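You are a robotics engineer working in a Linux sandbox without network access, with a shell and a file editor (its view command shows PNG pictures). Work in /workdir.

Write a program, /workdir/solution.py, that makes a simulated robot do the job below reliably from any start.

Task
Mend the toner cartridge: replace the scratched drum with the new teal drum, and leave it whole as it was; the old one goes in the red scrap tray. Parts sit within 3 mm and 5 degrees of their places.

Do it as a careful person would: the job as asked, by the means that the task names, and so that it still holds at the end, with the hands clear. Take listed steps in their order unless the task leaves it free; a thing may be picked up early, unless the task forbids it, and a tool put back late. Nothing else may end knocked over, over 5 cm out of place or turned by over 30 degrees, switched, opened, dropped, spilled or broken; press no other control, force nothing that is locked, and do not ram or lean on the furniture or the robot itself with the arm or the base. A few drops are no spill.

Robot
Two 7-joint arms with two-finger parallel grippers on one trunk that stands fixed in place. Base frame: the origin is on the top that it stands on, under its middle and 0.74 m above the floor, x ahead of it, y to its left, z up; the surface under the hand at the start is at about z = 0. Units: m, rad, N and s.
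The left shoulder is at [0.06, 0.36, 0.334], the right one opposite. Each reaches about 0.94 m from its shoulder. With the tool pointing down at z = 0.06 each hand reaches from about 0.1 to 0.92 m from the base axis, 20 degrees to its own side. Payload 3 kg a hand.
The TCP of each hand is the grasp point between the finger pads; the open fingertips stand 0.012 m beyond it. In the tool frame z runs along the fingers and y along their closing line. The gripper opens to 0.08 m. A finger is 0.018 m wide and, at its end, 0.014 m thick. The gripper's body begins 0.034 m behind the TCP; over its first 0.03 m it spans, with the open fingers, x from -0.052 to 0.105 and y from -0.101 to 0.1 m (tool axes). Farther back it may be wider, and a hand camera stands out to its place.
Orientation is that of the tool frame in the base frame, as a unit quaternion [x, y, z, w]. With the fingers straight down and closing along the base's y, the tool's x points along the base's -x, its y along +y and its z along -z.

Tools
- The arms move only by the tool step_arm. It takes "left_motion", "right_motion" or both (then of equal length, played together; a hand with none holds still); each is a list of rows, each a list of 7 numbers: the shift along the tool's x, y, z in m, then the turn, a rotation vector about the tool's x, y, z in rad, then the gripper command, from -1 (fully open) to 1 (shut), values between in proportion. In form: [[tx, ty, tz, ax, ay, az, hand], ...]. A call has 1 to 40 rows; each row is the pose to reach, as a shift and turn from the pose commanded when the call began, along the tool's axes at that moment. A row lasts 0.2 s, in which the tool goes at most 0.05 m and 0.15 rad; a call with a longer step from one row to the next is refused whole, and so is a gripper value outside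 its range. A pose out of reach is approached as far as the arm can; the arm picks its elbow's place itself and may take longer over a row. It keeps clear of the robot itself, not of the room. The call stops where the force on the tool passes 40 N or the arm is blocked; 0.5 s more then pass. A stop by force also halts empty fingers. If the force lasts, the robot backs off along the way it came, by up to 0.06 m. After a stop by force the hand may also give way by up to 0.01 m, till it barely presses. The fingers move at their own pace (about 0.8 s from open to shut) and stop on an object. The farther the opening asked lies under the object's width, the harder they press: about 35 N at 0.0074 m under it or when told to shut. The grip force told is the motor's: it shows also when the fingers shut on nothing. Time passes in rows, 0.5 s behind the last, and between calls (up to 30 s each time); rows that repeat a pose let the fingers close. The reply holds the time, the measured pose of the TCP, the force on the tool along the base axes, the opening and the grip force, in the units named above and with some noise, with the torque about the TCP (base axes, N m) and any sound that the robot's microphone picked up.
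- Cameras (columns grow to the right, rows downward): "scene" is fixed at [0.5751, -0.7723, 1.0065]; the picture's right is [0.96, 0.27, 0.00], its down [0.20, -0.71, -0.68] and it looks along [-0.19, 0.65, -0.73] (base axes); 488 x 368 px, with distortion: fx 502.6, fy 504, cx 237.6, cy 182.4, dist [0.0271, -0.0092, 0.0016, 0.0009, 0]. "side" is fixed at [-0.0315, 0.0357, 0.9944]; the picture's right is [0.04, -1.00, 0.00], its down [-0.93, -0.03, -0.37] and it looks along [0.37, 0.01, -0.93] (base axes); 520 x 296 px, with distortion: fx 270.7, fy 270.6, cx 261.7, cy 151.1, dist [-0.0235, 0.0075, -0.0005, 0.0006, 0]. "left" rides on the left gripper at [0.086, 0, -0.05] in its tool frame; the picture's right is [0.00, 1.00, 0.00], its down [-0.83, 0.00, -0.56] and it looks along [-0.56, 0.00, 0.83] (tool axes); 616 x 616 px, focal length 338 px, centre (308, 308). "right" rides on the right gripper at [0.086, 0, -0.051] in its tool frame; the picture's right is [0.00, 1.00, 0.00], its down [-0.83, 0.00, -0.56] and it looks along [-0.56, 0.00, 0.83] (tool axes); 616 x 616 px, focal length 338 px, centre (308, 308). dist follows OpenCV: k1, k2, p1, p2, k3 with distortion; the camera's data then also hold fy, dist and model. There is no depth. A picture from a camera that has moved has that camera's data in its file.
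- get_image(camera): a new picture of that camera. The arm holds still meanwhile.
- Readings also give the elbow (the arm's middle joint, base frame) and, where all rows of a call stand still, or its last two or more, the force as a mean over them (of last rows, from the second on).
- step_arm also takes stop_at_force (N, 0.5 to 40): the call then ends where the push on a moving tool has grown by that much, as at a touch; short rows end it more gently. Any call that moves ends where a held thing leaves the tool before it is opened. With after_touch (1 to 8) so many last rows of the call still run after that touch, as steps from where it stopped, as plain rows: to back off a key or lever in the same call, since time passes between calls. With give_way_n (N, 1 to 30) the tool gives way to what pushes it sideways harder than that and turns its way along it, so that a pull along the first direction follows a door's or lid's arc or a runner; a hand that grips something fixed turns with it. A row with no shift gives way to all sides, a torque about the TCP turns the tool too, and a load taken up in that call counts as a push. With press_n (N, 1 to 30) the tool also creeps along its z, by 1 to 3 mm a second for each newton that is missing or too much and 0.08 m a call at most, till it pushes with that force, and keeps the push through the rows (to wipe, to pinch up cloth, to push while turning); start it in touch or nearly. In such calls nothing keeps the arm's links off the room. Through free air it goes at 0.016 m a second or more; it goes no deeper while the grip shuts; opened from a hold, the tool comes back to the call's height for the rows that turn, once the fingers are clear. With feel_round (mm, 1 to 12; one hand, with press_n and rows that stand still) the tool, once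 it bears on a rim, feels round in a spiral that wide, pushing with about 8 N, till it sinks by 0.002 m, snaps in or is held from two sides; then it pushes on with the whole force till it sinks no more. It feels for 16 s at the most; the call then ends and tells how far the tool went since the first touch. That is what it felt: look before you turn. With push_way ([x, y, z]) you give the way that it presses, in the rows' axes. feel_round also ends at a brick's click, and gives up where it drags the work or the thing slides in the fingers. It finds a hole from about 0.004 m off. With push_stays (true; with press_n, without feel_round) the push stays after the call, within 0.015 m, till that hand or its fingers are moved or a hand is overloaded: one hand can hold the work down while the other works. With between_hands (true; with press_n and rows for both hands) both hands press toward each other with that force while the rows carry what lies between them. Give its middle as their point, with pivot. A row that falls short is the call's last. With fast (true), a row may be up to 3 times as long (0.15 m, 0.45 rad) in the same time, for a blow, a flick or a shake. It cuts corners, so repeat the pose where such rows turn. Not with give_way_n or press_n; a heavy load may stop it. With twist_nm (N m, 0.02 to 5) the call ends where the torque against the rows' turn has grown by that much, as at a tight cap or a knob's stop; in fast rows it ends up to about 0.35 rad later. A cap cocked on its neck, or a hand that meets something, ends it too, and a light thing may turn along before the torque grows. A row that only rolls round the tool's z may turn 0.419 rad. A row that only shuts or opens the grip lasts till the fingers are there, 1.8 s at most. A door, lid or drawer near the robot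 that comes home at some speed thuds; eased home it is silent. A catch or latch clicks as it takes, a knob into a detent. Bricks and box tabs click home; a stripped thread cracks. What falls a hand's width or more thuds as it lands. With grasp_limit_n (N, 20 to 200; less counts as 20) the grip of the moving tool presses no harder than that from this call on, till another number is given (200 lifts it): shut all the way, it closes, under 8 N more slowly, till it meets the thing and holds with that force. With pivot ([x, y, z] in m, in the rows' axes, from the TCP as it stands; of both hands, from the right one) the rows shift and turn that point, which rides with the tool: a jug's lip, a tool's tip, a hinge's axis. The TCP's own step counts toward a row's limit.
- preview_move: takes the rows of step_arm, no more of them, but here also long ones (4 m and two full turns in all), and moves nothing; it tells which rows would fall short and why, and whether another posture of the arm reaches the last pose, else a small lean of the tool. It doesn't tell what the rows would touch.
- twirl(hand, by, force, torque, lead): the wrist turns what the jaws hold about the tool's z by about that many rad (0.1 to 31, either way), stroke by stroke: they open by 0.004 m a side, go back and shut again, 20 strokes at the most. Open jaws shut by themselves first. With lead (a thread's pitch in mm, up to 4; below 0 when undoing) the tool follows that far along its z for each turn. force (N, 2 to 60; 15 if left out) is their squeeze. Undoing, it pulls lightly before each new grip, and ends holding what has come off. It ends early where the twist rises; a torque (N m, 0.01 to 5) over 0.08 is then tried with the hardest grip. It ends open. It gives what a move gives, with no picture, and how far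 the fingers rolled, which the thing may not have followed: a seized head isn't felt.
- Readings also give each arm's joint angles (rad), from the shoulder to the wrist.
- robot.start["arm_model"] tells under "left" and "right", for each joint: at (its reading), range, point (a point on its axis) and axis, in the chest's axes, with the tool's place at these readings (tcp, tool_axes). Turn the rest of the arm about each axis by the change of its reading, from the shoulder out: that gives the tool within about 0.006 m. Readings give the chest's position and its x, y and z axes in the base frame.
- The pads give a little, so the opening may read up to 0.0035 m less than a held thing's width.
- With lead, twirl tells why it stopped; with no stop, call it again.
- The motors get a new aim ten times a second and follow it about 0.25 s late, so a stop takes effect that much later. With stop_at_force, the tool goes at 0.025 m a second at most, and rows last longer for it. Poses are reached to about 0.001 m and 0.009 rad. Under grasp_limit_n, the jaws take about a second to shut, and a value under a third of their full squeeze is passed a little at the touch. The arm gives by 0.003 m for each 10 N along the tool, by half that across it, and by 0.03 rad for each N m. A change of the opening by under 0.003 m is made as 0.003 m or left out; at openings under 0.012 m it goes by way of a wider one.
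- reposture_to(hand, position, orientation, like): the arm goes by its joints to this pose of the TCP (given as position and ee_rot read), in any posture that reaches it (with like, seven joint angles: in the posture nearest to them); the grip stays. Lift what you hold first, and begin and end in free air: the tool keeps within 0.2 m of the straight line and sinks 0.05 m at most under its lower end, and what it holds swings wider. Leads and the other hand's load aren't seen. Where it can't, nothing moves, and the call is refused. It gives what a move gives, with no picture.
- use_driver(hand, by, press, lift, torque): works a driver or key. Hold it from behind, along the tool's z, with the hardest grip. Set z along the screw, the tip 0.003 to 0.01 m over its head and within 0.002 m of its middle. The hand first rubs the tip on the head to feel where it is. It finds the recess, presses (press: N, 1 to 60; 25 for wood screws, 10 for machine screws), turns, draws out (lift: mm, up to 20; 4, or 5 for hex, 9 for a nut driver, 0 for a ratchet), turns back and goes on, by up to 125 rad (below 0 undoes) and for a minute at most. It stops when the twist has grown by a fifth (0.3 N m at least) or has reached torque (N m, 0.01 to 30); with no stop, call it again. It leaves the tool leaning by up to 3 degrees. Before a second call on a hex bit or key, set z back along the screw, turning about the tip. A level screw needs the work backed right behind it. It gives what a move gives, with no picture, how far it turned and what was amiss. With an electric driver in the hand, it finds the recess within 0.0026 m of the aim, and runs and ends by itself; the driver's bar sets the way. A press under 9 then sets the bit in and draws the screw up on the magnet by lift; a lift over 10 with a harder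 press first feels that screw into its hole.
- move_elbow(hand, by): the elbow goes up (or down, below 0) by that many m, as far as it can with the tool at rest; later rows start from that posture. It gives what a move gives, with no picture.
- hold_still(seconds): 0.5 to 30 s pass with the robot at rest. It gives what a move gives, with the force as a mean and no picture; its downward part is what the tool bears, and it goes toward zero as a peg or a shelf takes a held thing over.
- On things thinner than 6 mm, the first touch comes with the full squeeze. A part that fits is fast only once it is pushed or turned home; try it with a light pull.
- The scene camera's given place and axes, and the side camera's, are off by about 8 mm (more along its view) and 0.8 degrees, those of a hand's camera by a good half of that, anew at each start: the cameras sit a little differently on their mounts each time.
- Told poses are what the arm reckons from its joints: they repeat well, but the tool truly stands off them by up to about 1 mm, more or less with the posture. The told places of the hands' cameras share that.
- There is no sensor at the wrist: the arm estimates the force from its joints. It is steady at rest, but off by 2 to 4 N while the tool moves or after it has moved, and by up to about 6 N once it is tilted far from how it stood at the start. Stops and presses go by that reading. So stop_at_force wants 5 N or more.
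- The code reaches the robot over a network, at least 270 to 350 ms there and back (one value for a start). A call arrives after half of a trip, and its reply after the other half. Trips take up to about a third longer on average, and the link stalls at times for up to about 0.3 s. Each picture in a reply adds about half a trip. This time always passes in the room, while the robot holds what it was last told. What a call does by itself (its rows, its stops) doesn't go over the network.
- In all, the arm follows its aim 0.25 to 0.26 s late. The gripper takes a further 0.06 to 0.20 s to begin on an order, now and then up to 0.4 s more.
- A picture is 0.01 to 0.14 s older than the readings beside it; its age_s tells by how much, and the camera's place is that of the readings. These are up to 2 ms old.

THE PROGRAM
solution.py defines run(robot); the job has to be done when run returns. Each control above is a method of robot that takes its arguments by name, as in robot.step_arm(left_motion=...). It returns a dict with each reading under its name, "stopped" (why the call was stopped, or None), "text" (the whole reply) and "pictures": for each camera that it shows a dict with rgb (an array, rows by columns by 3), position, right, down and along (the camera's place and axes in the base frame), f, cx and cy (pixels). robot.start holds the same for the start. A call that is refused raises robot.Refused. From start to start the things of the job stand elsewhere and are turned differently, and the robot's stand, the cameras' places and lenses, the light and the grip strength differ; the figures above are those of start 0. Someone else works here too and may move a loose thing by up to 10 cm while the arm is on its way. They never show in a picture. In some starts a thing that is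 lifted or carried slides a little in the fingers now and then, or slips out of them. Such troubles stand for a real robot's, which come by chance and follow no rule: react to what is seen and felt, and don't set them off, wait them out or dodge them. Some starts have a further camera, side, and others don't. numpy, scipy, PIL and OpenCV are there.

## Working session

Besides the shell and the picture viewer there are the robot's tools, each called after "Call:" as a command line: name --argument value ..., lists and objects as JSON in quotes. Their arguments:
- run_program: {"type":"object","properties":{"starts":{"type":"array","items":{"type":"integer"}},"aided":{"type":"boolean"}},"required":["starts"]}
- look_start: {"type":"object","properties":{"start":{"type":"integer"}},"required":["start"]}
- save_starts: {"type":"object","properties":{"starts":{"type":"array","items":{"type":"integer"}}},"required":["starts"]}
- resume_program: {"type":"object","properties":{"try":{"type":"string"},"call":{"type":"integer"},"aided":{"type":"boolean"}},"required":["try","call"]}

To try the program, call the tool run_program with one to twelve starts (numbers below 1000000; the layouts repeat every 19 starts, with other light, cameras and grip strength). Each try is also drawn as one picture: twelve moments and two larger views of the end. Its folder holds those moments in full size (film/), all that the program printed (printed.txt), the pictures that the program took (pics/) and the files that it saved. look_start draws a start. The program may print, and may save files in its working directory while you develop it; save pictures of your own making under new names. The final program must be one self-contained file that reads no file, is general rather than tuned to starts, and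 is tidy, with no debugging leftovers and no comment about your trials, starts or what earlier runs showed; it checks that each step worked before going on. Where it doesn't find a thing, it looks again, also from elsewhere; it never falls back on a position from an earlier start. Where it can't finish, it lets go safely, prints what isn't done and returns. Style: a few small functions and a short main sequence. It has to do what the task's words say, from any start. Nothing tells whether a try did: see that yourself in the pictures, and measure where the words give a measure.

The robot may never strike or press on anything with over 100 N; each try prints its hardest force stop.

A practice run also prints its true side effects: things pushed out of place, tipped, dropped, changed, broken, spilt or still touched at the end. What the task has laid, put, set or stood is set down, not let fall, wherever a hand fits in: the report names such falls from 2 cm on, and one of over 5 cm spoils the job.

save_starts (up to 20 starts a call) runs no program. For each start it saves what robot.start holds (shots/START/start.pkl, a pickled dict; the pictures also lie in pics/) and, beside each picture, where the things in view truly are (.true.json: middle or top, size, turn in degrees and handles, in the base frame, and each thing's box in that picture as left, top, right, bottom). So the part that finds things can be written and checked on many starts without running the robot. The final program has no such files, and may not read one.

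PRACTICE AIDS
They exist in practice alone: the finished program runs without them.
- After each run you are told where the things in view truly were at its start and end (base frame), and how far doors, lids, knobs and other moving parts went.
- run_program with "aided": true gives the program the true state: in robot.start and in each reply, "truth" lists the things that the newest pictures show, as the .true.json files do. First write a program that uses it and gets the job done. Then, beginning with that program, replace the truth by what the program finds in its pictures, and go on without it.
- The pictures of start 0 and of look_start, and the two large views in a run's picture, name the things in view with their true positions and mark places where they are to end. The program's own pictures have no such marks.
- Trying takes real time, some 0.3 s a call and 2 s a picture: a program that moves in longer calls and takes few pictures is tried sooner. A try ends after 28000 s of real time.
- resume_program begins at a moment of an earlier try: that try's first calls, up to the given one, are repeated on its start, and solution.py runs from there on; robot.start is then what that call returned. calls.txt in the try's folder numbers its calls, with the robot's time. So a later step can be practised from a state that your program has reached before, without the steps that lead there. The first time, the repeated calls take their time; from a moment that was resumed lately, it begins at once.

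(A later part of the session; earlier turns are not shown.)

```bash
cd /workdir; cat > summ.py <<'E'
import json,pickle,glob
for i in range(19):
    s=pickle.load(open(f'shots/{i}/start.pkl','rb'))
    t=json.load(open(f'shots/{i}/pics/000_scene.true.json'))['things']
    print('==',i,list(s['pictures']),'L',s['left_position'],s['left_ee_rot'],'R',s['right_position'],s['right_ee_rot'], 'chest',s['chest position'], 'sh', s['arm_model']['left']['point'][0])
    print('  scene',s['pictures']['scene']['position'],s['pictures']['scene']['rgb'].shape, s['pictures']['left']['rgb'].shape, s['pictures']['left']['f'])
    for x in t:
        if x['name'] in('tray','scratched drum'): continue
        print('   ',x['name'],x.get('centre',x.get('top')),x['size'],x['yaw'])
E
python3 summ.py
```

```text
== 0 ['scene', 'right', 'left', 'side'] L [0.5624, 0.3215, 0.2508] [0.0, 1.0, 0.0, 0.0] R [0.652, -0.1309, 0.3064] [0.0, 1.0, 0.0, 0.001] chest [0.0001, -0.0, 0.334] sh [0.06, 0.36, 0.0]
  scene [ 0.5751 -0.7723  1.0065] (368, 488, 3) (616, 616, 3) 337.6
    new teal drum [0.338, 0.096, 0.026] [0.268, 0.029, 0.029] -84.0
    bearing cap [0.198, 0.173, 0.046] [0.011, 0.026, 0.018] -90.0
    bearing cap [0.198, -0.093, 0.046] [0.011, 0.026, 0.018] -90.0
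    drum guard [0.207, 0.04, 0.057] [0.244, 0.058, 0.029] -90.0
    cartridge leaflet [0.611, 0.096, 0.133] [0.42, 0.193, 0.265] -92.0
    key chart [0.529, -0.41, 0.133] [0.42, 0.193, 0.265] -90.0
    red scrap tray [0.438, 0.04, 0.015] [0.31, 0.084, 0.03] -90.0
    drum cradle [0.338, 0.096, 0.012] [0.22, 0.052, 0.024] -84.0
    six key cap [0.334, -0.208, 0.014] [0.018, 0.018, 0.018] -90.0
    lock key cap [0.334, -0.25, 0.014] [0.018, 0.018, 0.018] -90.0
== 1 ['scene', 'right', 'left', 'side'] L [0.3123, 0.4647, 0.329] [0.0, 1.0, 0.0, 0.0] R [0.5532, 0.0841, 0.3324] [0.0, 1.0, 0.0, 0.0] chest [0.0, 0.0001, 0.334] sh [0.06, 0.36, 0.0]
  scene [-0.0698 -0.3168  0.7882] (368, 488, 3) (616, 616, 3) 337.6
    new teal drum [0.242, 0.133, 0.026] [0.268, 0.029, 0.029] -96.0
    bearing cap [0.098, 0.223, 0.046] [0.011, 0.026, 0.018] -90.0
    bearing cap [0.098, -0.043, 0.046] [0.011, 0.026, 0.018] -90.0
    drum guard [0.107, 0.09, 0.057] [0.244, 0.058, 0.029] -90.0
    cartridge leaflet [0.511, 0.126, 0.133] [0.42, 0.193, 0.265] -87.0
    red scrap tray [0.338, 0.09, 0.015] [0.31, 0.084, 0.03] -90.0
== 2 ['scene', 'right', 'left', 'side'] L [0.4714, 0.4526, 0.2894] [0.0, 1.0, 0.0, 0.0] R [0.5585, -0.0628, 0.295] [-0.001, 1.0, -0.001, 0.0] chest [-0.0, -0.0001, 0.334] sh [0.06, 0.36, 0.0]
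  scene [-0.1612 -0.341   0.7069] (368, 488, 3) (616, 616, 3) 337.6
    new teal drum [0.323, 0.107, 0.026] [0.268, 0.029, 0.029] -90.0
    bearing cap [0.198, 0.223, 0.046] [0.011, 0.026, 0.018] -90.0
    bearing cap [0.198, -0.043, 0.046] [0.011, 0.026, 0.018] -90.0
    drum guard [0.207, 0.09, 0.057] [0.244, 0.058, 0.029] -90.0
    cartridge leaflet [0.61, 0.09, 0.133] [0.42, 0.193, 0.265] -90.0
    red scrap tray [0.438, 0.09, 0.015] [0.31, 0.084, 0.03] -90.0
    key chart [0.529, -0.36, 0.133] [0.42, 0.193, 0.265] -90.0
    six key cap [0.334, -0.158, 0.014] [0.018, 0.018, 0.018] -90.0
    lock key cap [0.334, -0.2, 0.014] [0.018, 0.018, 0.018] -90.0
    zero key cap [0.292, -0.15, 0.014] [0.037, 0.018, 0.018] -90.0
    drum cradle [0.323, 0.107, 0.012] [0.22, 0.052, 0.024] -90.0
    key drying rack [0.296, -0.2, 0.007] [0.148, 0.14, 0.013] -90.0
    back key cap [0.25, -0.158, 0.014] [0.018, 0.018, 0.018] -90.0
    eight key cap [0.25, -0.2, 0.014] [0.018, 0.018, 0.018] -90.0
== 3 ['scene', 'right', 'left', 'side'] L [0.5273, 0.329, 0.3577] [0.0, 1.0, 0.0, 0.0] R [0.6355, -0.2353, 0.3535] [0.0, 1.0, 0.0, 0.0] chest [-0.0001, -0.0, 0.334] sh [0.06, 0.36, 0.0]
  scene [ 0.3663 -0.7214  0.6774] (368, 488, 3) (616, 616, 3) 337.6
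    new teal drum [0.33, 0.019, 0.026] [0.268, 0.029, 0.029] -95.0
    bearing cap [0.198, 0.173, 0.046] [0.011, 0.026, 0.018] -90.0
    bearing cap [0.198, -0.093, 0.046] [0.011, 0.026, 0.018] -90.0
    drum guard [0.207, 0.04, 0.057] [0.244, 0.058, 0.029] -90.0
    key chart [0.529, -0.41, 0.133] [0.42, 0.193, 0.265] -90.0
    cartridge leaflet [0.611, 0.044, 0.133] [0.42, 0.193, 0.265] -88.0
== 4 ['scene', 'right', 'left', 'side'] L [0.4784, 0.2803, 0.2977] [0.0, 1.0, 0.0, 0.001] R [0.4691, -0.1242, 0.2539] [0.0, 1.0, 0.0, 0.0] chest [0.0001, -0.0001, 0.3338] sh [0.06, 0.36, 0.0]
  scene [ 0.0803 -0.5751  0.6279] (368, 488, 3) (616, 616, 3) 337.6
    new teal drum [0.338, 0.012, 0.026] [0.268, 0.029, 0.029] -85.0
    bearing cap [0.198, 0.173, 0.046] [0.011, 0.026, 0.018] -90.0
    bearing cap [0.198, -0.093, 0.046] [0.011, 0.026, 0.018] -90.0
    drum guard [0.207, 0.04, 0.057] [0.244, 0.058, 0.029] -90.0
    six key cap [0.334, -0.208, 0.014] [0.018, 0.018, 0.018] -90.0
    cartridge leaflet [0.604, 0.075, 0.133] [0.42, 0.193, 0.265] -88.0
    red scrap tray [0.438, 0.04, 0.015] [0.31, 0.084, 0.03] -90.0
    lock key cap [0.334, -0.25, 0.014] [0.018, 0.018, 0.018] -90.0
    zero key cap [0.292, -0.2, 0.014] [0.037, 0.018, 0.018] -90.0
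    drum cradle [0.338, 0.012, 0.012] [0.22, 0.052, 0.024] -85.0
    point key cap [0.334, -0.292, 0.014] [0.018, 0.018, 0.018] -90.0
    minus key cap [0.292, -0.25, 0.014] [0.018, 0.018, 0.018] -90.0
    key drying rack [0.296, -0.25, 0.007] [0.148, 0.14, 0.013] -90.0
    back key cap [0.25, -0.208, 0.014] [0.018, 0.018, 0.018] -90.0
== 5 ['scene', 'right', 'left', 'side'] L [0.4639, 0.4858, 0.2962] [0.0, 1.0, 0.001, -0.001] R [0.4851, -0.0002, 0.2609] [-0.001, 1.0, 0.001, 0.0] chest [-0.0, -0.0002, 0.3339] sh [0.06, 0.36, 0.0]
  scene [-0.156  -0.3374  0.7462] (368, 488, 3) (616, 616, 3) 337.6
    new teal drum [0.277, 0.048, 0.026] [0.268, 0.029, 0.029] -90.0
    bearing cap [0.148, 0.223, 0.046] [0.011, 0.026, 0.018] -90.0
    bearing cap [0.148, -0.043, 0.046] [0.011, 0.026, 0.018] -90.0
    drum guard [0.157, 0.09, 0.057] [0.244, 0.058, 0.029] -90.0
    cartridge leaflet [0.555, 0.131, 0.133] [0.42, 0.193, 0.265] -87.0
    red scrap tray [0.388, 0.09, 0.015] [0.31, 0.084, 0.03] -90.0
    drum cradle [0.277, 0.048, 0.012] [0.22, 0.052, 0.024] -90.0
    six key cap [0.284, -0.158, 0.014] [0.018, 0.018, 0.018] -90.0
    lock key cap [0.284, -0.2, 0.014] [0.018, 0.018, 0.018] -90.0
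    zero key cap [0.242, -0.15, 0.014] [0.037, 0.018, 0.018] -90.0
    refilled toner cartridge [0.177, 0.09, 0.025] [0.282, 0.103, 0.05] -90.0
    point key cap [0.284, -0.242, 0.014] [0.018, 0.018, 0.018] -90.0
    minus key cap [0.242, -0.2, 0.014] [0.018, 0.018, 0.018] -90.0
    key drying rack [0.246, -0.2, 0.007] [0.148, 0.14, 0.013] -90.0
== 6 ['scene', 'right', 'left', 'side'] L [0.3246, 0.4207, 0.3423] [-0.001, 1.0, 0.0, 0.0] R [0.4842, 0.0234, 0.2915] [0.0, 1.0, 0.0, 0.0] chest [0.0001, 0.0001, 0.3339] sh [0.06, 0.36, 0.0]
  scene [-0.2947 -0.3586  0.607 ] (368, 488, 3) (616, 616, 3) 337.6
    new teal drum [0.23, 0.029, 0.026] [0.268, 0.029, 0.029] -93.0
    bearing cap [0.098, 0.223, 0.046] [0.011, 0.026, 0.018] -90.0
    bearing cap [0.098, -0.043, 0.046] [0.011, 0.026, 0.018] -90.0
    drum guard [0.107, 0.09, 0.057] [0.244, 0.058, 0.029] -90.0
    cartridge leaflet [0.521, 0.089, 0.133] [0.42, 0.193, 0.265] -88.0
    red scrap tray [0.338, 0.09, 0.015] [0.31, 0.084, 0.03] -90.0
    drum cradle [0.23, 0.029, 0.012] [0.22, 0.052, 0.024] -93.0
    six key cap [0.234, -0.158, 0.014] [0.018, 0.018, 0.018] -90.0
    lock key cap [0.234, -0.2, 0.014] [0.018, 0.018, 0.018] -90.0
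    zero key cap [0.192, -0.15, 0.014] [0.037, 0.018, 0.018] -90.0
    key chart [0.429, -0.36, 0.133] [0.42, 0.193, 0.265] -90.0
    refilled toner cartridge [0.126, 0.09, 0.025] [0.282, 0.103, 0.05] -90.0
== 7 ['scene', 'right', 'left', 'side'] L [0.5308, 0.2757, 0.329] [0.001, 1.0, 0.0, 0.0] R [0.5863, -0.0963, 0.2853] [0.0, 1.0, 0.0, 0.0] chest [0.0001, 0.0, 0.3339] sh [0.06, 0.36, 0.0]
  scene [-0.1221 -0.293   0.8016] (368, 488, 3) (616, 616, 3) 337.6
    new teal drum [0.338, 0.066, 0.026] [0.268, 0.029, 0.029] -87.0
    bearing cap [0.198, 0.173, 0.046] [0.011, 0.026, 0.018] -90.0
    bearing cap [0.198, -0.093, 0.046] [0.011, 0.026, 0.018] -90.0
    drum guard [0.207, 0.04, 0.057] [0.244, 0.058, 0.029] -90.0
    cartridge leaflet [0.596, 0.048, 0.133] [0.42, 0.193, 0.265] -91.0
    red scrap tray [0.438, 0.04, 0.015] [0.31, 0.084, 0.03] -90.0
    key chart [0.529, -0.41, 0.133] [0.42, 0.193, 0.265] -90.0
    six key cap [0.334, -0.208, 0.014] [0.018, 0.018, 0.018] -90.0
    lock key cap [0.334, -0.25, 0.014] [0.018, 0.018, 0.018] -90.0
    drum cradle [0.338, 0.066, 0.012] [0.22, 0.052, 0.024] -87.0
    zero key cap [0.292, -0.2, 0.014] [0.037, 0.018, 0.018] -90.0
    point key cap [0.334, -0.292, 0.014] [0.018, 0.018, 0.018] -90.0
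    minus key cap [0.292, -0.25, 0.014] [0.018, 0.018, 0.018] -90.0
    key drying rack [0.296, -0.25, 0.007] [0.148, 0.14, 0.013] -90.0
== 8 ['scene', 'right', 'left', 'side'] L [0.5513, 0.3835, 0.2673] [0.0, 1.0, 0.0, -0.001] R [0.6243, -0.1222, 0.3186] [-0.001, 1.0, -0.001, -0.001] chest [0.0001, 0.0001, 0.3339] sh [0.06, 0.36, 0.0]
  scene [-0.0705 -0.2416  0.9031] (368, 488, 3) (616, 616, 3) 337.6
    new teal drum [0.347, 0.104, 0.026] [0.268, 0.029, 0.029] -90.0
    bearing cap [0.198, 0.173, 0.046] [0.011, 0.026, 0.018] -90.0
    bearing cap [0.198, -0.093, 0.046] [0.011, 0.026, 0.018] -90.0
    drum guard [0.207, 0.04, 0.057] [0.244, 0.058, 0.029] -90.0
    cartridge leaflet [0.604, 0.067, 0.133] [0.42, 0.193, 0.265] -92.0
    key chart [0.529, -0.41, 0.133] [0.42, 0.193, 0.265] -90.0
    red scrap tray [0.438, 0.04, 0.015] [0.31, 0.084, 0.03] -90.0
    six key cap [0.334, -0.208, 0.014] [0.018, 0.018, 0.018] -90.0
    drum cradle [0.347, 0.104, 0.012] [0.22, 0.052, 0.024] -90.0
    lock key cap [0.334, -0.25, 0.014] [0.018, 0.018, 0.018] -90.0
== 9 ['scene', 'right', 'left', 'side'] L [0.5725, 0.3394, 0.2744] [0.0, 1.0, 0.0, 0.0] R [0.5995, -0.1613, 0.3198] [0.0, 1.0, 0.0, 0.0] chest [0.0001, 0.0001, 0.3341] sh [0.06, 0.36, 0.0]
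  scene [-0.0723 -0.394   0.8245] (368, 488, 3) (616, 616, 3) 337.6
    new teal drum [0.328, 0.076, 0.026] [0.268, 0.029, 0.029] -87.0
    bearing cap [0.198, 0.173, 0.046] [0.011, 0.026, 0.018] -90.0
    bearing cap [0.198, -0.093, 0.046] [0.011, 0.026, 0.018] -90.0
    drum guard [0.207, 0.04, 0.057] [0.244, 0.058, 0.029] -90.0
    cartridge leaflet [0.617, 0.097, 0.133] [0.42, 0.193, 0.265] -88.0
    key chart [0.529, -0.41, 0.133] [0.42, 0.193, 0.265] -90.0
    red scrap tray [0.438, 0.04, 0.015] [0.31, 0.084, 0.03] -90.0
    zero key cap [0.292, -0.2, 0.014] [0.037, 0.018, 0.018] -90.0
    key drying rack [0.296, -0.25, 0.007] [0.148, 0.14, 0.013] -90.0
    drum cradle [0.328, 0.076, 0.012] [0.22, 0.052, 0.024] -87.0
== 10 ['scene', 'right', 'left', 'side'] L [0.4417, 0.5295, 0.3154] [-0.001, 1.0, -0.001, -0.001] R [0.5546, -0.0109, 0.3229] [0.0, 1.0, 0.0, 0.0] chest [0.0, 0.0, 0.3341] sh [0.06, 0.36, 0.0]
  scene [-0.1928 -0.271   0.7112] (368, 488, 3) (616, 616, 3) 337.6
    new teal drum [0.335, 0.1, 0.026] [0.268, 0.029, 0.029] -96.0
    bearing cap [0.198, 0.273, 0.046] [0.011, 0.026, 0.018] -90.0
    bearing cap [0.198, 0.007, 0.046] [0.011, 0.026, 0.018] -90.0
    drum guard [0.207, 0.14, 0.057] [0.244, 0.058, 0.029] -90.0
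    cartridge leaflet [0.624, 0.143, 0.133] [0.42, 0.193, 0.265] -89.0
    red scrap tray [0.438, 0.14, 0.015] [0.31, 0.084, 0.03] -90.0
    key chart [0.529, -0.31, 0.133] [0.42, 0.193, 0.265] -90.0
    six key cap [0.334, -0.108, 0.014] [0.018, 0.018, 0.018] -90.0
    lock key cap [0.334, -0.15, 0.014] [0.018, 0.018, 0.018] -90.0
    drum cradle [0.335, 0.1, 0.012] [0.22, 0.052, 0.024] -96.0
    zero key cap [0.292, -0.1, 0.014] [0.037, 0.018, 0.018] -90.0
    point key cap [0.334, -0.192, 0.014] [0.018, 0.018, 0.018] -90.0
    minus key cap [0.292, -0.15, 0.014] [0.018, 0.018, 0.018] -90.0
    key drying rack [0.296, -0.15, 0.007] [0.148, 0.14, 0.013] -90.0
== 11 ['scene', 'right', 'left', 'side'] L [0.5262, 0.4179, 0.2707] [0.0, 1.0, 0.0, 0.0] R [0.659, -0.085, 0.2989] [-0.001, 1.0, 0.0, 0.0] chest [-0.0001, 0.0, 0.3338] sh [0.06, 0.36, 0.0]
  scene [-0.0557 -0.2709  0.8725] (368, 488, 3) (616, 616, 3) 337.6
    new teal drum [0.33, 0.116, 0.026] [0.268, 0.029, 0.029] -96.0
    bearing cap [0.198, 0.173, 0.046] [0.011, 0.026, 0.018] -90.0
    bearing cap [0.198, -0.093, 0.046] [0.011, 0.026, 0.018] -90.0
    drum guard [0.207, 0.04, 0.057] [0.244, 0.058, 0.029] -90.0
    cartridge leaflet [0.593, 0.062, 0.133] [0.42, 0.193, 0.265] -90.0
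    red scrap tray [0.438, 0.04, 0.015] [0.31, 0.084, 0.03] -90.0
    key chart [0.529, -0.41, 0.133] [0.42, 0.193, 0.265] -90.0
    drum cradle [0.33, 0.116, 0.012] [0.22, 0.052, 0.024] -96.0
    six key cap [0.334, -0.208, 0.014] [0.018, 0.018, 0.018] -90.0
== 12 ['scene', 'right', 'left', 'side'] L [0.5237, 0.2603, 0.346] [-0.001, 1.0, 0.0, 0.0] R [0.4551, -0.1686, 0.346] [0.0, 1.0, 0.0, -0.001] chest [0.0001, 0.0002, 0.334] sh [0.06, 0.36, 0.0]
  scene [-0.2558 -0.4454  0.683 ] (368, 488, 3) (616, 616, 3) 337.6
    new teal drum [0.279, -0.025, 0.026] [0.268, 0.029, 0.029] -94.0
    bearing cap [0.148, 0.173, 0.046] [0.011, 0.026, 0.018] -90.0
    bearing cap [0.148, -0.093, 0.046] [0.011, 0.026, 0.018] -90.0
    drum guard [0.157, 0.04, 0.057] [0.244, 0.058, 0.029] -90.0
    cartridge leaflet [0.556, 0.139, 0.133] [0.42, 0.193, 0.265] -87.0
    key chart [0.479, -0.41, 0.133] [0.42, 0.193, 0.265] -90.0
    six key cap [0.284, -0.208, 0.014] [0.018, 0.018, 0.018] -90.0
    lock key cap [0.284, -0.25, 0.014] [0.018, 0.018, 0.018] -90.0
    point key cap [0.284, -0.292, 0.014] [0.018, 0.018, 0.018] -90.0
    zero key cap [0.242, -0.2, 0.014] [0.037, 0.018, 0.018] -90.0
    minus key cap [0.242, -0.25, 0.014] [0.018, 0.018, 0.018] -90.0
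    red scrap tray [0.388, 0.04, 0.015] [0.31, 0.084, 0.03] -90.0
    key drying rack [0.246, -0.25, 0.007] [0.148, 0.14, 0.013] -90.0
    drum cradle [0.279, -0.025, 0.012] [0.22, 0.052, 0.024] -94.0
== 13 ['scene', 'right', 'left', 'side'] L [0.4371, 0.3148, 0.3449] [0.0, 1.0, 0.0, 0.0] R [0.6269, -0.1862, 0.2855] [0.0, 1.0, 0.0, 0.0] chest [0.0, 0.0001, 0.334] sh [0.06, 0.36, 0.0]
  scene [ 0.159  -0.6744  0.7037] (368, 488, 3) (616, 616, 3) 337.6
    new teal drum [0.117, 0.003, 0.013] [0.268, 0.029, 0.029] -96.0
    bearing cap [0.198, 0.173, 0.046] [0.011, 0.026, 0.018] -90.0
    bearing cap [0.198, -0.093, 0.046] [0.011, 0.026, 0.018] -90.0
    drum guard [0.207, 0.04, 0.057] [0.244, 0.058, 0.029] -90.0
    key chart [0.529, -0.41, 0.133] [0.42, 0.193, 0.265] -90.0
    cartridge leaflet [0.601, 0.091, 0.133] [0.42, 0.193, 0.265] -92.0
    six key cap [0.334, -0.208, 0.014] [0.018, 0.018, 0.018] -90.0
    lock key cap [0.334, -0.25, 0.014] [0.018, 0.018, 0.018] -90.0
    red scrap tray [0.438, 0.04, 0.015] [0.31, 0.084, 0.03] -90.0
    point key cap [0.334, -0.292, 0.014] [0.018, 0.018, 0.018] -90.0
    zero key cap [0.292, -0.2, 0.014] [0.037, 0.018, 0.018] -90.0
    minus key cap [0.292, -0.25, 0.014] [0.018, 0.018, 0.018] -90.0
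    key drying rack [0.296, -0.25, 0.007] [0.148, 0.14, 0.013] -90.0
    two key cap [0.292, -0.292, 0.014] [0.018, 0.018, 0.018] -90.0
    drum cradle [0.338, 0.04, 0.012] [0.22, 0.052, 0.024] -90.0
== 14 ['scene', 'right', 'left', 'side'] L [0.5394, 0.4003, 0.2737] [0.0, 1.0, 0.0, 0.0] R [0.586, -0.0751, 0.3045] [0.0, 1.0, 0.0, 0.0] chest [0.0003, 0.0001, 0.3339] sh [0.06, 0.36, 0.0]
  scene [ 0.4596 -0.5067  0.7126] (368, 488, 3) (616, 616, 3) 337.6
    new teal drum [0.275, 0.048, 0.026] [0.268, 0.029, 0.029] -92.0
    bearing cap [0.148, 0.173, 0.046] [0.011, 0.026, 0.018] -90.0
    bearing cap [0.148, -0.093, 0.046] [0.011, 0.026, 0.018] -90.0
    drum guard [0.157, 0.04, 0.057] [0.244, 0.058, 0.029] -90.0
    cartridge leaflet [0.566, 0.035, 0.133] [0.42, 0.193, 0.265] -90.0
    red scrap tray [0.388, 0.04, 0.015] [0.31, 0.084, 0.03] -90.0
    key chart [0.479, -0.41, 0.133] [0.42, 0.193, 0.265] -90.0
    six key cap [0.284, -0.208, 0.014] [0.018, 0.018, 0.018] -90.0
    drum cradle [0.275, 0.048, 0.012] [0.22, 0.052, 0.024] -92.0
== 15 ['scene', 'right', 'left', 'side'] L [0.565, 0.2775, 0.2602] [0.0, 1.0, 0.0, 0.0] R [0.5995, -0.201, 0.3229] [0.0, 1.0, 0.0, 0.0] chest [-0.0001, 0.0, 0.3339] sh [0.06, 0.36, 0.0]
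  scene [ 0.3652 -0.6614  0.6892] (368, 488, 3) (616, 616, 3) 337.6
    new teal drum [0.337, 0.037, 0.026] [0.268, 0.029, 0.029] -96.0
    bearing cap [0.198, 0.173, 0.046] [0.011, 0.026, 0.018] -90.0
    bearing cap [0.198, -0.093, 0.046] [0.011, 0.026, 0.018] -90.0
    drum guard [0.207, 0.04, 0.057] [0.244, 0.058, 0.029] -90.0
    cartridge leaflet [0.597, 0.041, 0.133] [0.42, 0.193, 0.265] -91.0
    key chart [0.529, -0.41, 0.133] [0.42, 0.193, 0.265] -90.0
    red scrap tray [0.438, 0.04, 0.015] [0.31, 0.084, 0.03] -90.0
    six key cap [0.334, -0.208, 0.014] [0.018, 0.018, 0.018] -90.0
    lock key cap [0.334, -0.25, 0.014] [0.018, 0.018, 0.018] -90.0
    point key cap [0.334, -0.292, 0.014] [0.018, 0.018, 0.018] -90.0
    drum cradle [0.337, 0.037, 0.012] [0.22, 0.052, 0.024] -96.0
    zero key cap [0.292, -0.2, 0.014] [0.037, 0.018, 0.018] -90.0
    minus key cap [0.292, -0.25, 0.014] [0.018, 0.018, 0.018] -90.0
    key drying rack [0.296, -0.25, 0.007] [0.148, 0.14, 0.013] -90.0
== 16 ['scene', 'right', 'left', 'side'] L [0.4482, 0.3358, 0.3132] [0.0, 1.0, 0.0, 0.0] R [0.5375, -0.1826, 0.3169] [0.0, 1.0, 0.0, 0.0] chest [0.0001, -0.0001, 0.334] sh [0.06, 0.36, 0.0]
  scene [ 0.5072 -0.7254  1.044 ] (368, 488, 3) (616, 616, 3) 337.6
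    new teal drum [0.341, 0.037, 0.026] [0.268, 0.029, 0.029] -95.0
    bearing cap [0.198, 0.173, 0.046] [0.011, 0.026, 0.018] -90.0
    bearing cap [0.198, -0.093, 0.046] [0.011, 0.026, 0.018] -90.0
    drum guard [0.207, 0.04, 0.057] [0.244, 0.058, 0.029] -90.0
    key chart [0.529, -0.41, 0.133] [0.42, 0.193, 0.265] -90.0
    cartridge leaflet [0.62, 0.056, 0.133] [0.42, 0.193, 0.265] -92.0
    six key cap [0.334, -0.208, 0.014] [0.018, 0.018, 0.018] -90.0
    lock key cap [0.334, -0.25, 0.014] [0.018, 0.018, 0.018] -90.0
    point key cap [0.334, -0.292, 0.014] [0.018, 0.018, 0.018] -90.0
    zero key cap [0.292, -0.2, 0.014] [0.037, 0.018, 0.018] -90.0
    minus key cap [0.292, -0.25, 0.014] [0.018, 0.018, 0.018] -90.0
    red scrap tray [0.438, 0.04, 0.015] [0.31, 0.084, 0.03] -90.0
    key drying rack [0.296, -0.25, 0.007] [0.148, 0.14, 0.013] -90.0
    two key cap [0.292, -0.292, 0.014] [0.018, 0.018, 0.018] -90.0
== 17 ['scene', 'right', 'left', 'side'] L [0.3094, 0.4527, 0.3349] [0.001, 1.0, 0.002, 0.0] R [0.5541, 0.0782, 0.3093] [0.0, 1.0, 0.0, 0.0] chest [-0.0, -0.0, 0.3341] sh [0.06, 0.36, 0.0]
  scene [-0.0777 -0.238   0.771 ] (368, 488, 3) (616, 616, 3) 337.6
    new teal drum [0.347, 0.127, 0.026] [0.268, 0.029, 0.029] -89.0
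    bearing cap [0.198, 0.273, 0.046] [0.011, 0.026, 0.018] -90.0
    bearing cap [0.198, 0.007, 0.046] [0.011, 0.026, 0.018] -90.0
    drum guard [0.207, 0.14, 0.057] [0.244, 0.058, 0.029] -90.0
    cartridge leaflet [0.6, 0.177, 0.133] [0.42, 0.193, 0.265] -88.0
    red scrap tray [0.438, 0.14, 0.015] [0.31, 0.084, 0.03] -90.0
    drum cradle [0.347, 0.127, 0.012] [0.22, 0.052, 0.024] -89.0
    six key cap [0.334, -0.108, 0.014] [0.018, 0.018, 0.018] -90.0
    zero key cap [0.292, -0.1, 0.014] [0.037, 0.018, 0.018] -90.0
    lock key cap [0.334, -0.15, 0.014] [0.018, 0.018, 0.018] -90.0
    refilled toner cartridge [0.226, 0.14, 0.025] [0.282, 0.103, 0.05] -90.0
== 18 ['scene', 'right', 'left', 'side'] L [0.596, 0.3059, 0.2868] [0.0, 1.0, 0.0, 0.0] R [0.5205, -0.1676, 0.2538] [-0.003, 1.0, -0.001, 0.001] chest [-0.0, -0.0001, 0.3342] sh [0.06, 0.36, 0.0]
  scene [ 0.1584 -0.6644  0.6081] (368, 488, 3) (616, 616, 3) 337.6
    new teal drum [0.353, 0.024, 0.026] [0.268, 0.029, 0.029] -89.0
    bearing cap [0.198, 0.173, 0.046] [0.011, 0.026, 0.018] -90.0
    bearing cap [0.198, -0.093, 0.046] [0.011, 0.026, 0.018] -90.0
    drum guard [0.207, 0.04, 0.057] [0.244, 0.058, 0.029] -90.0
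    key chart [0.529, -0.41, 0.133] [0.42, 0.193, 0.265] -90.0
    cartridge leaflet [0.616, 0.061, 0.133] [0.42, 0.193, 0.265] -87.0
    six key cap [0.334, -0.208, 0.014] [0.018, 0.018, 0.018] -90.0
    lock key cap [0.334, -0.25, 0.014] [0.018, 0.018, 0.018] -90.0
    point key cap [0.334, -0.292, 0.014] [0.018, 0.018, 0.018] -90.0
    zero key cap [0.292, -0.2, 0.014] [0.037, 0.018, 0.018] -90.0
    red scrap tray [0.438, 0.04, 0.015] [0.31, 0.084, 0.03] -90.0
    minus key cap [0.292, -0.25, 0.014] [0.018, 0.018, 0.018] -90.0
    key drying rack [0.296, -0.25, 0.007] [0.148, 0.14, 0.013] -90.0
    two key cap [0.292, -0.292, 0.014] [0.018, 0.018, 0.018] -90.0
```

```bash
cd /workdir; mkdir -p view; python3 -c "
import cv2,numpy as np,pickle
for cam in ['scene','side']:
  ims=[]
  for i in range(19):
    s=pickle.load(open(f'shots/{i}/start.pkl','rb'))
    im=s['pictures'][cam]['rgb'][:,:,::-1].copy() if cam in s['pictures'] else np.zeros((300,400,3),np.uint8)
    im=cv2.resize(im,(480,360)); cv2.putText(im,str(i),(5,25),0,0.9,(0,255,255),2); ims.append(im)
  ims.append(ims[0]*0)
  cv2.imwrite(f'view/all_{cam}.png',np.vstack([np.hstack(ims[r*4:r*4+4]) for r in range(5)]))
"
```

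```text
(no output)
```

View /workdir/view/all_scene.png

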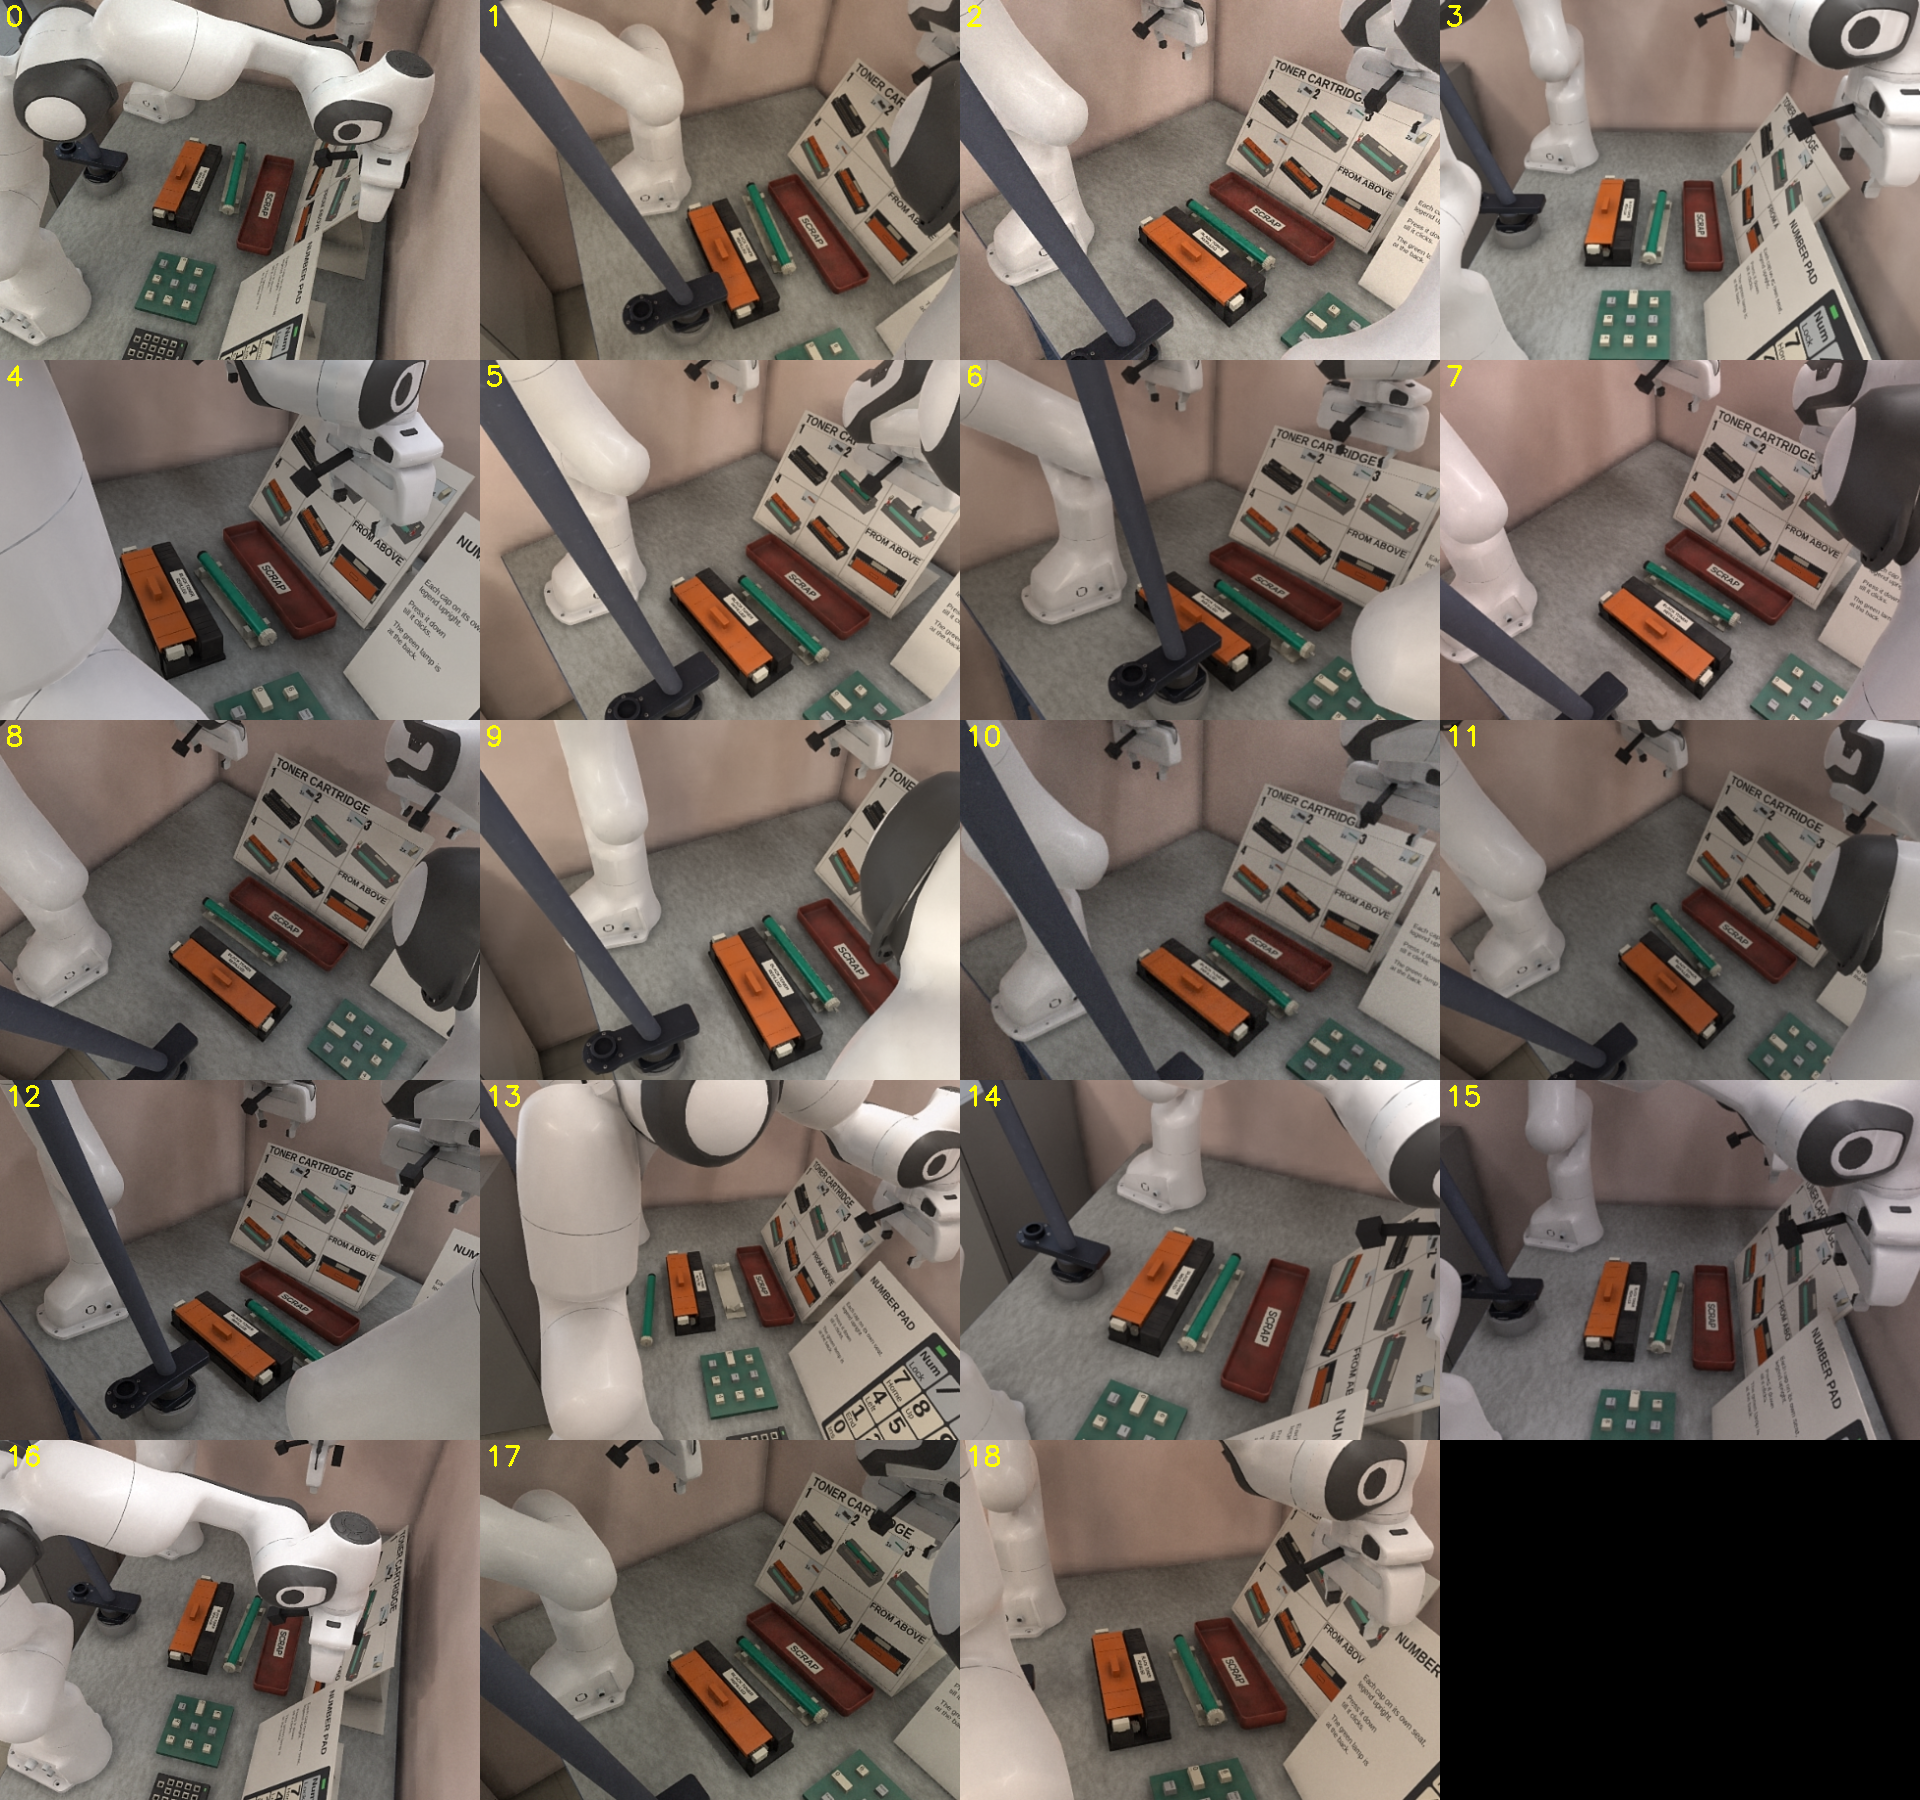

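View /workdir/view/all_side.png

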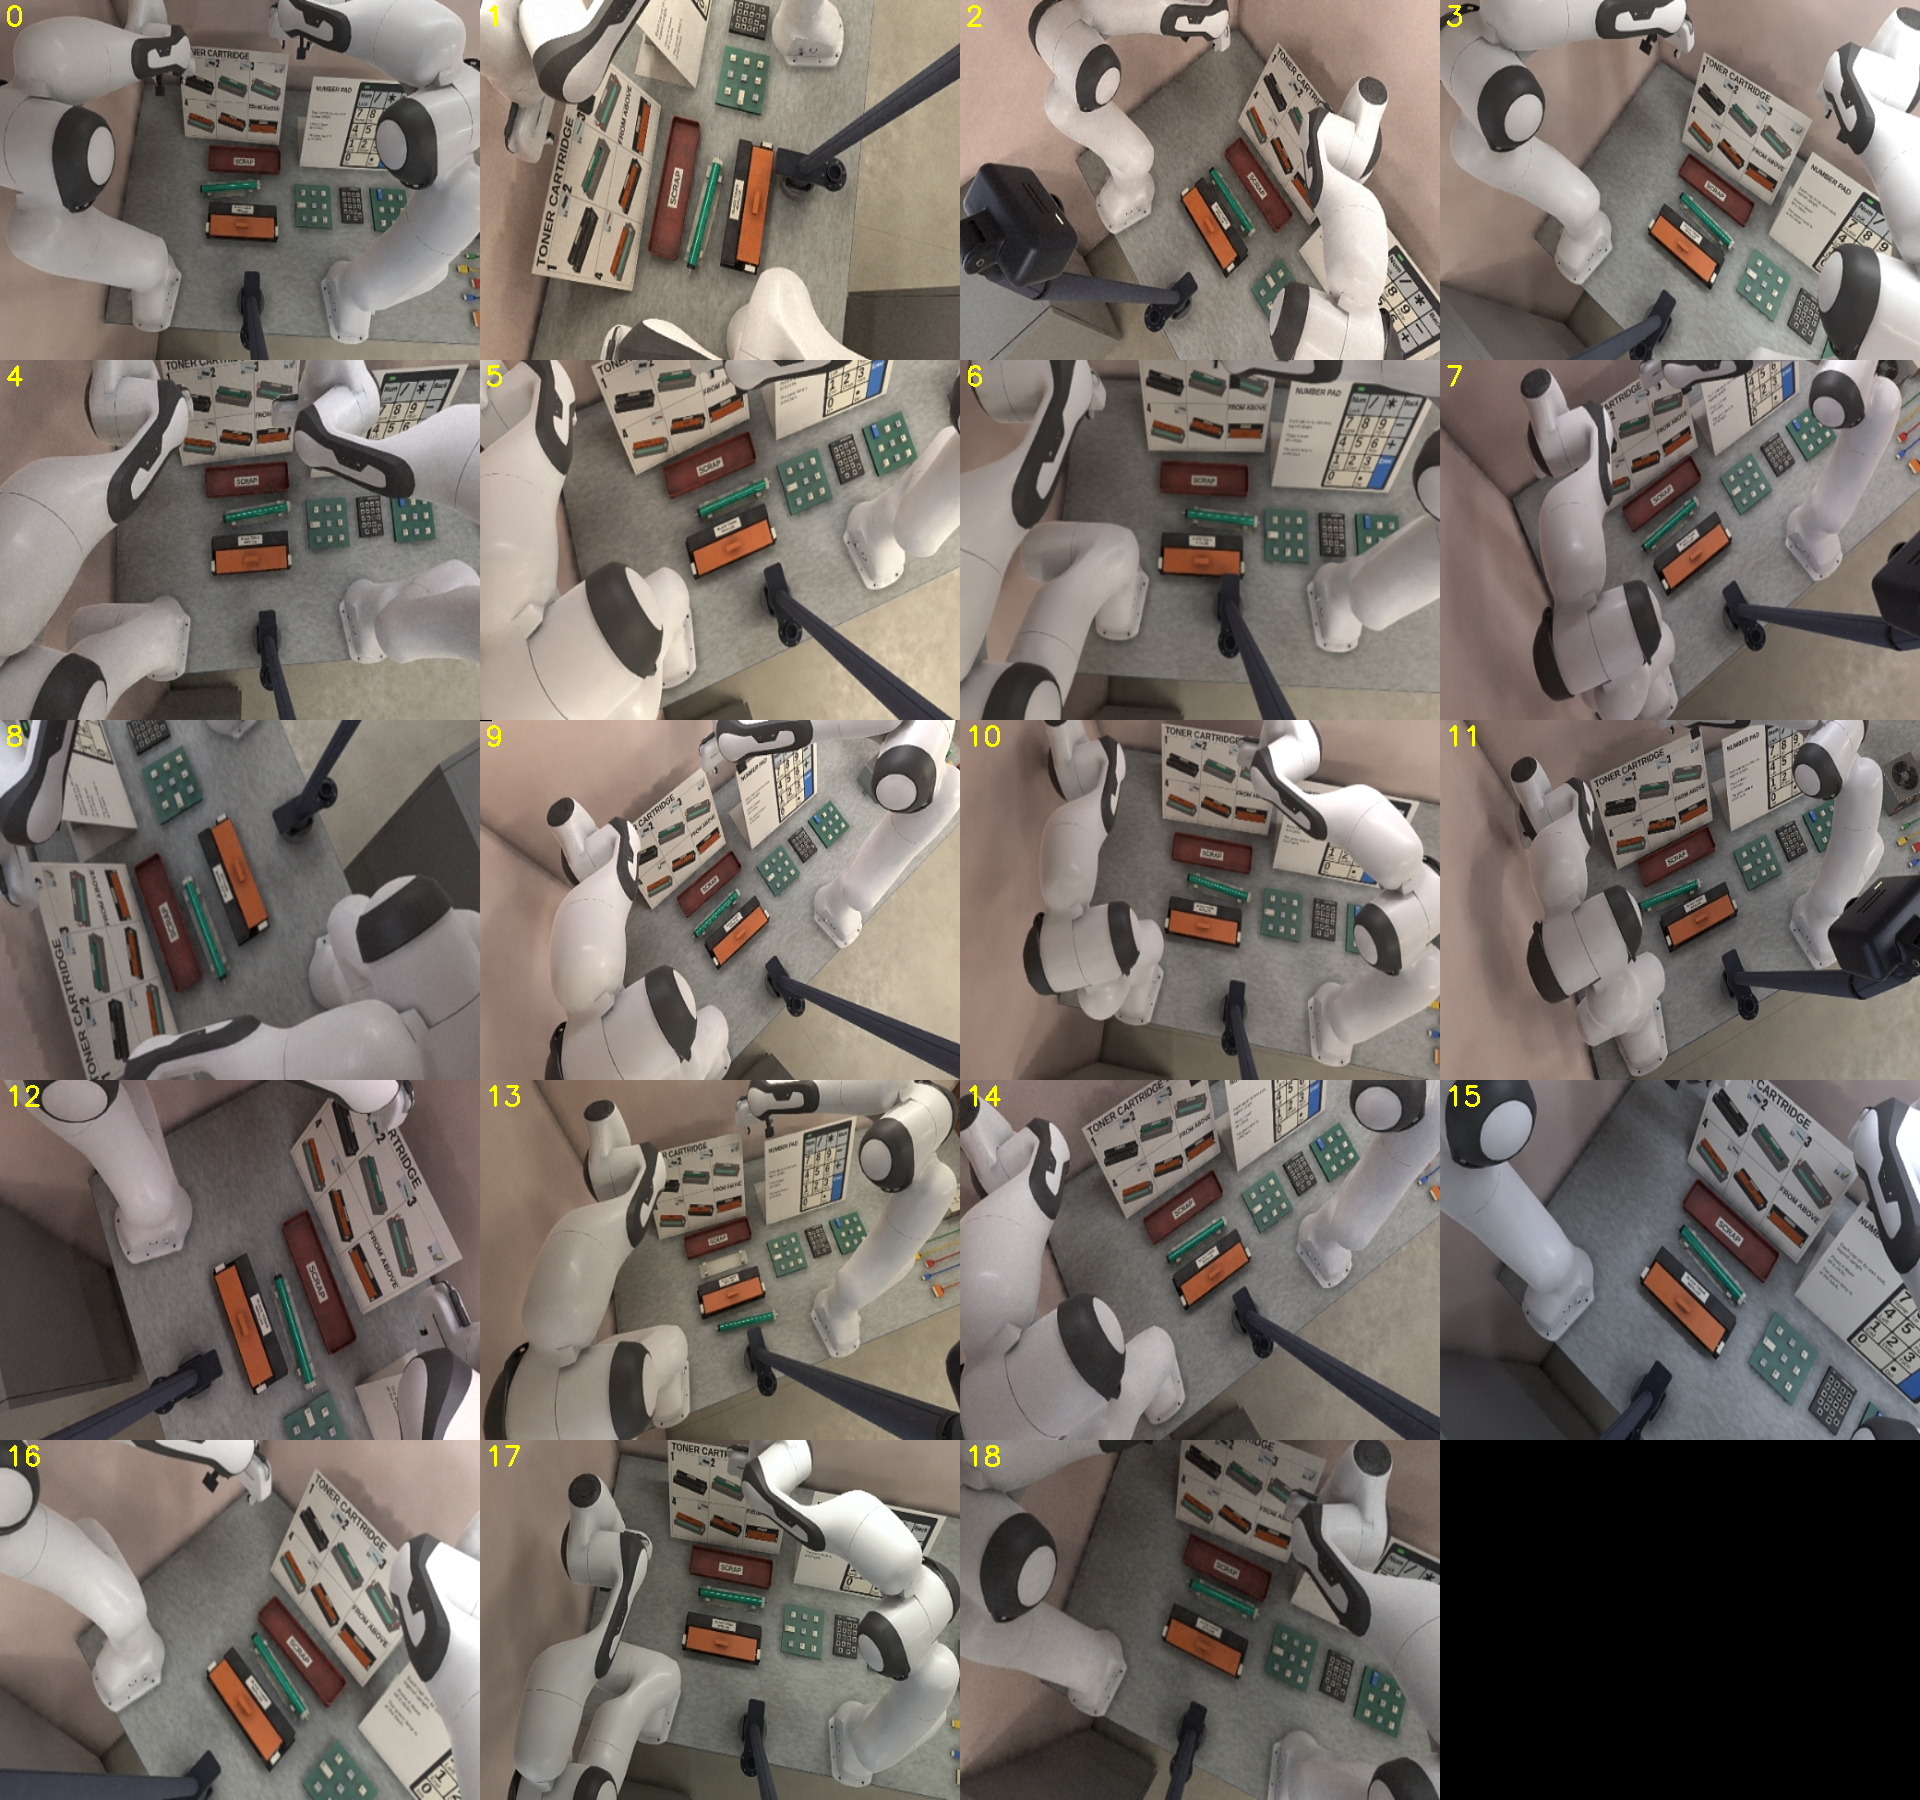

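Call:
save_starts --starts '[19,20,25,32,51,70,38,39,44,57,100,101,102,103,104,105,106,107,108,109]'

```text
shots/19: start.pkl, pics/000_scene.true.json, pics/000_right.true.json, pics/000_left.true.json, pics/000_side.true.json
shots/20: start.pkl, pics/000_scene.true.json, pics/000_right.true.json, pics/000_left.true.json, pics/000_side.true.json
shots/25: start.pkl, pics/000_scene.true.json, pics/000_right.true.json, pics/000_left.true.json, pics/000_side.true.json
shots/32: start.pkl, pics/000_scene.true.json, pics/000_right.true.json, pics/000_left.true.json, pics/000_side.true.json
shots/51: start.pkl, pics/000_scene.true.json, pics/000_right.true.json, pics/000_left.true.json, pics/000_side.true.json
shots/70: start.pkl, pics/000_scene.true.json, pics/000_right.true.json, pics/000_left.true.json, pics/000_side.true.json
shots/38: start.pkl, pics/000_scene.true.json, pics/000_right.true.json, pics/000_left.true.json, pics/000_side.true.json
shots/39: start.pkl, pics/000_scene.true.json, pics/000_right.true.json, pics/000_left.true.json, pics/000_side.true.json
shots/44: start.pkl, pics/000_scene.true.json, pics/000_right.true.json, pics/000_left.true.json, pics/000_side.true.json
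shots/57: start.pkl, pics/000_scene.true.json, pics/000_right.true.json, pics/000_left.true.json, pics/000_side.true.json
shots/100: start.pkl, pics/000_scene.true.json, pics/000_right.true.json, pics/000_left.true.json, pics/000_side.true.json
shots/101: start.pkl, pics/000_scene.true.json, pics/000_right.true.json, pics/000_left.true.json, pics/000_side.true.json
shots/102: start.pkl, pics/000_scene.true.json, pics/000_right.true.json, pics/000_left.true.json, pics/000_side.true.json
shots/103: start.pkl, pics/000_scene.true.json, pics/000_right.true.json, pics/000_left.true.json, pics/000_side.true.json
shots/104: start.pkl, pics/000_scene.true.json, pics/000_right.true.json, pics/000_left.true.json, pics/000_side.true.json
shots/105: start.pkl, pics/000_scene.true.json, pics/000_right.true.json, pics/000_left.true.json, pics/000_side.true.json
shots/106: start.pkl, pics/000_scene.true.json, pics/000_right.true.json, pics/000_left.true.json, pics/000_side.true.json
shots/107: start.pkl, pics/000_scene.true.json, pics/000_right.true.json, pics/000_left.true.json, pics/000_side.true.json
shots/108: start.pkl, pics/000_scene.true.json, pics/000_right.true.json, pics/000_left.true.json, pics/000_side.true.json
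shots/109: start.pkl, pics/000_scene.true.json, pics/000_right.true.json, pics/000_left.true.json, pics/000_side.true.json
```

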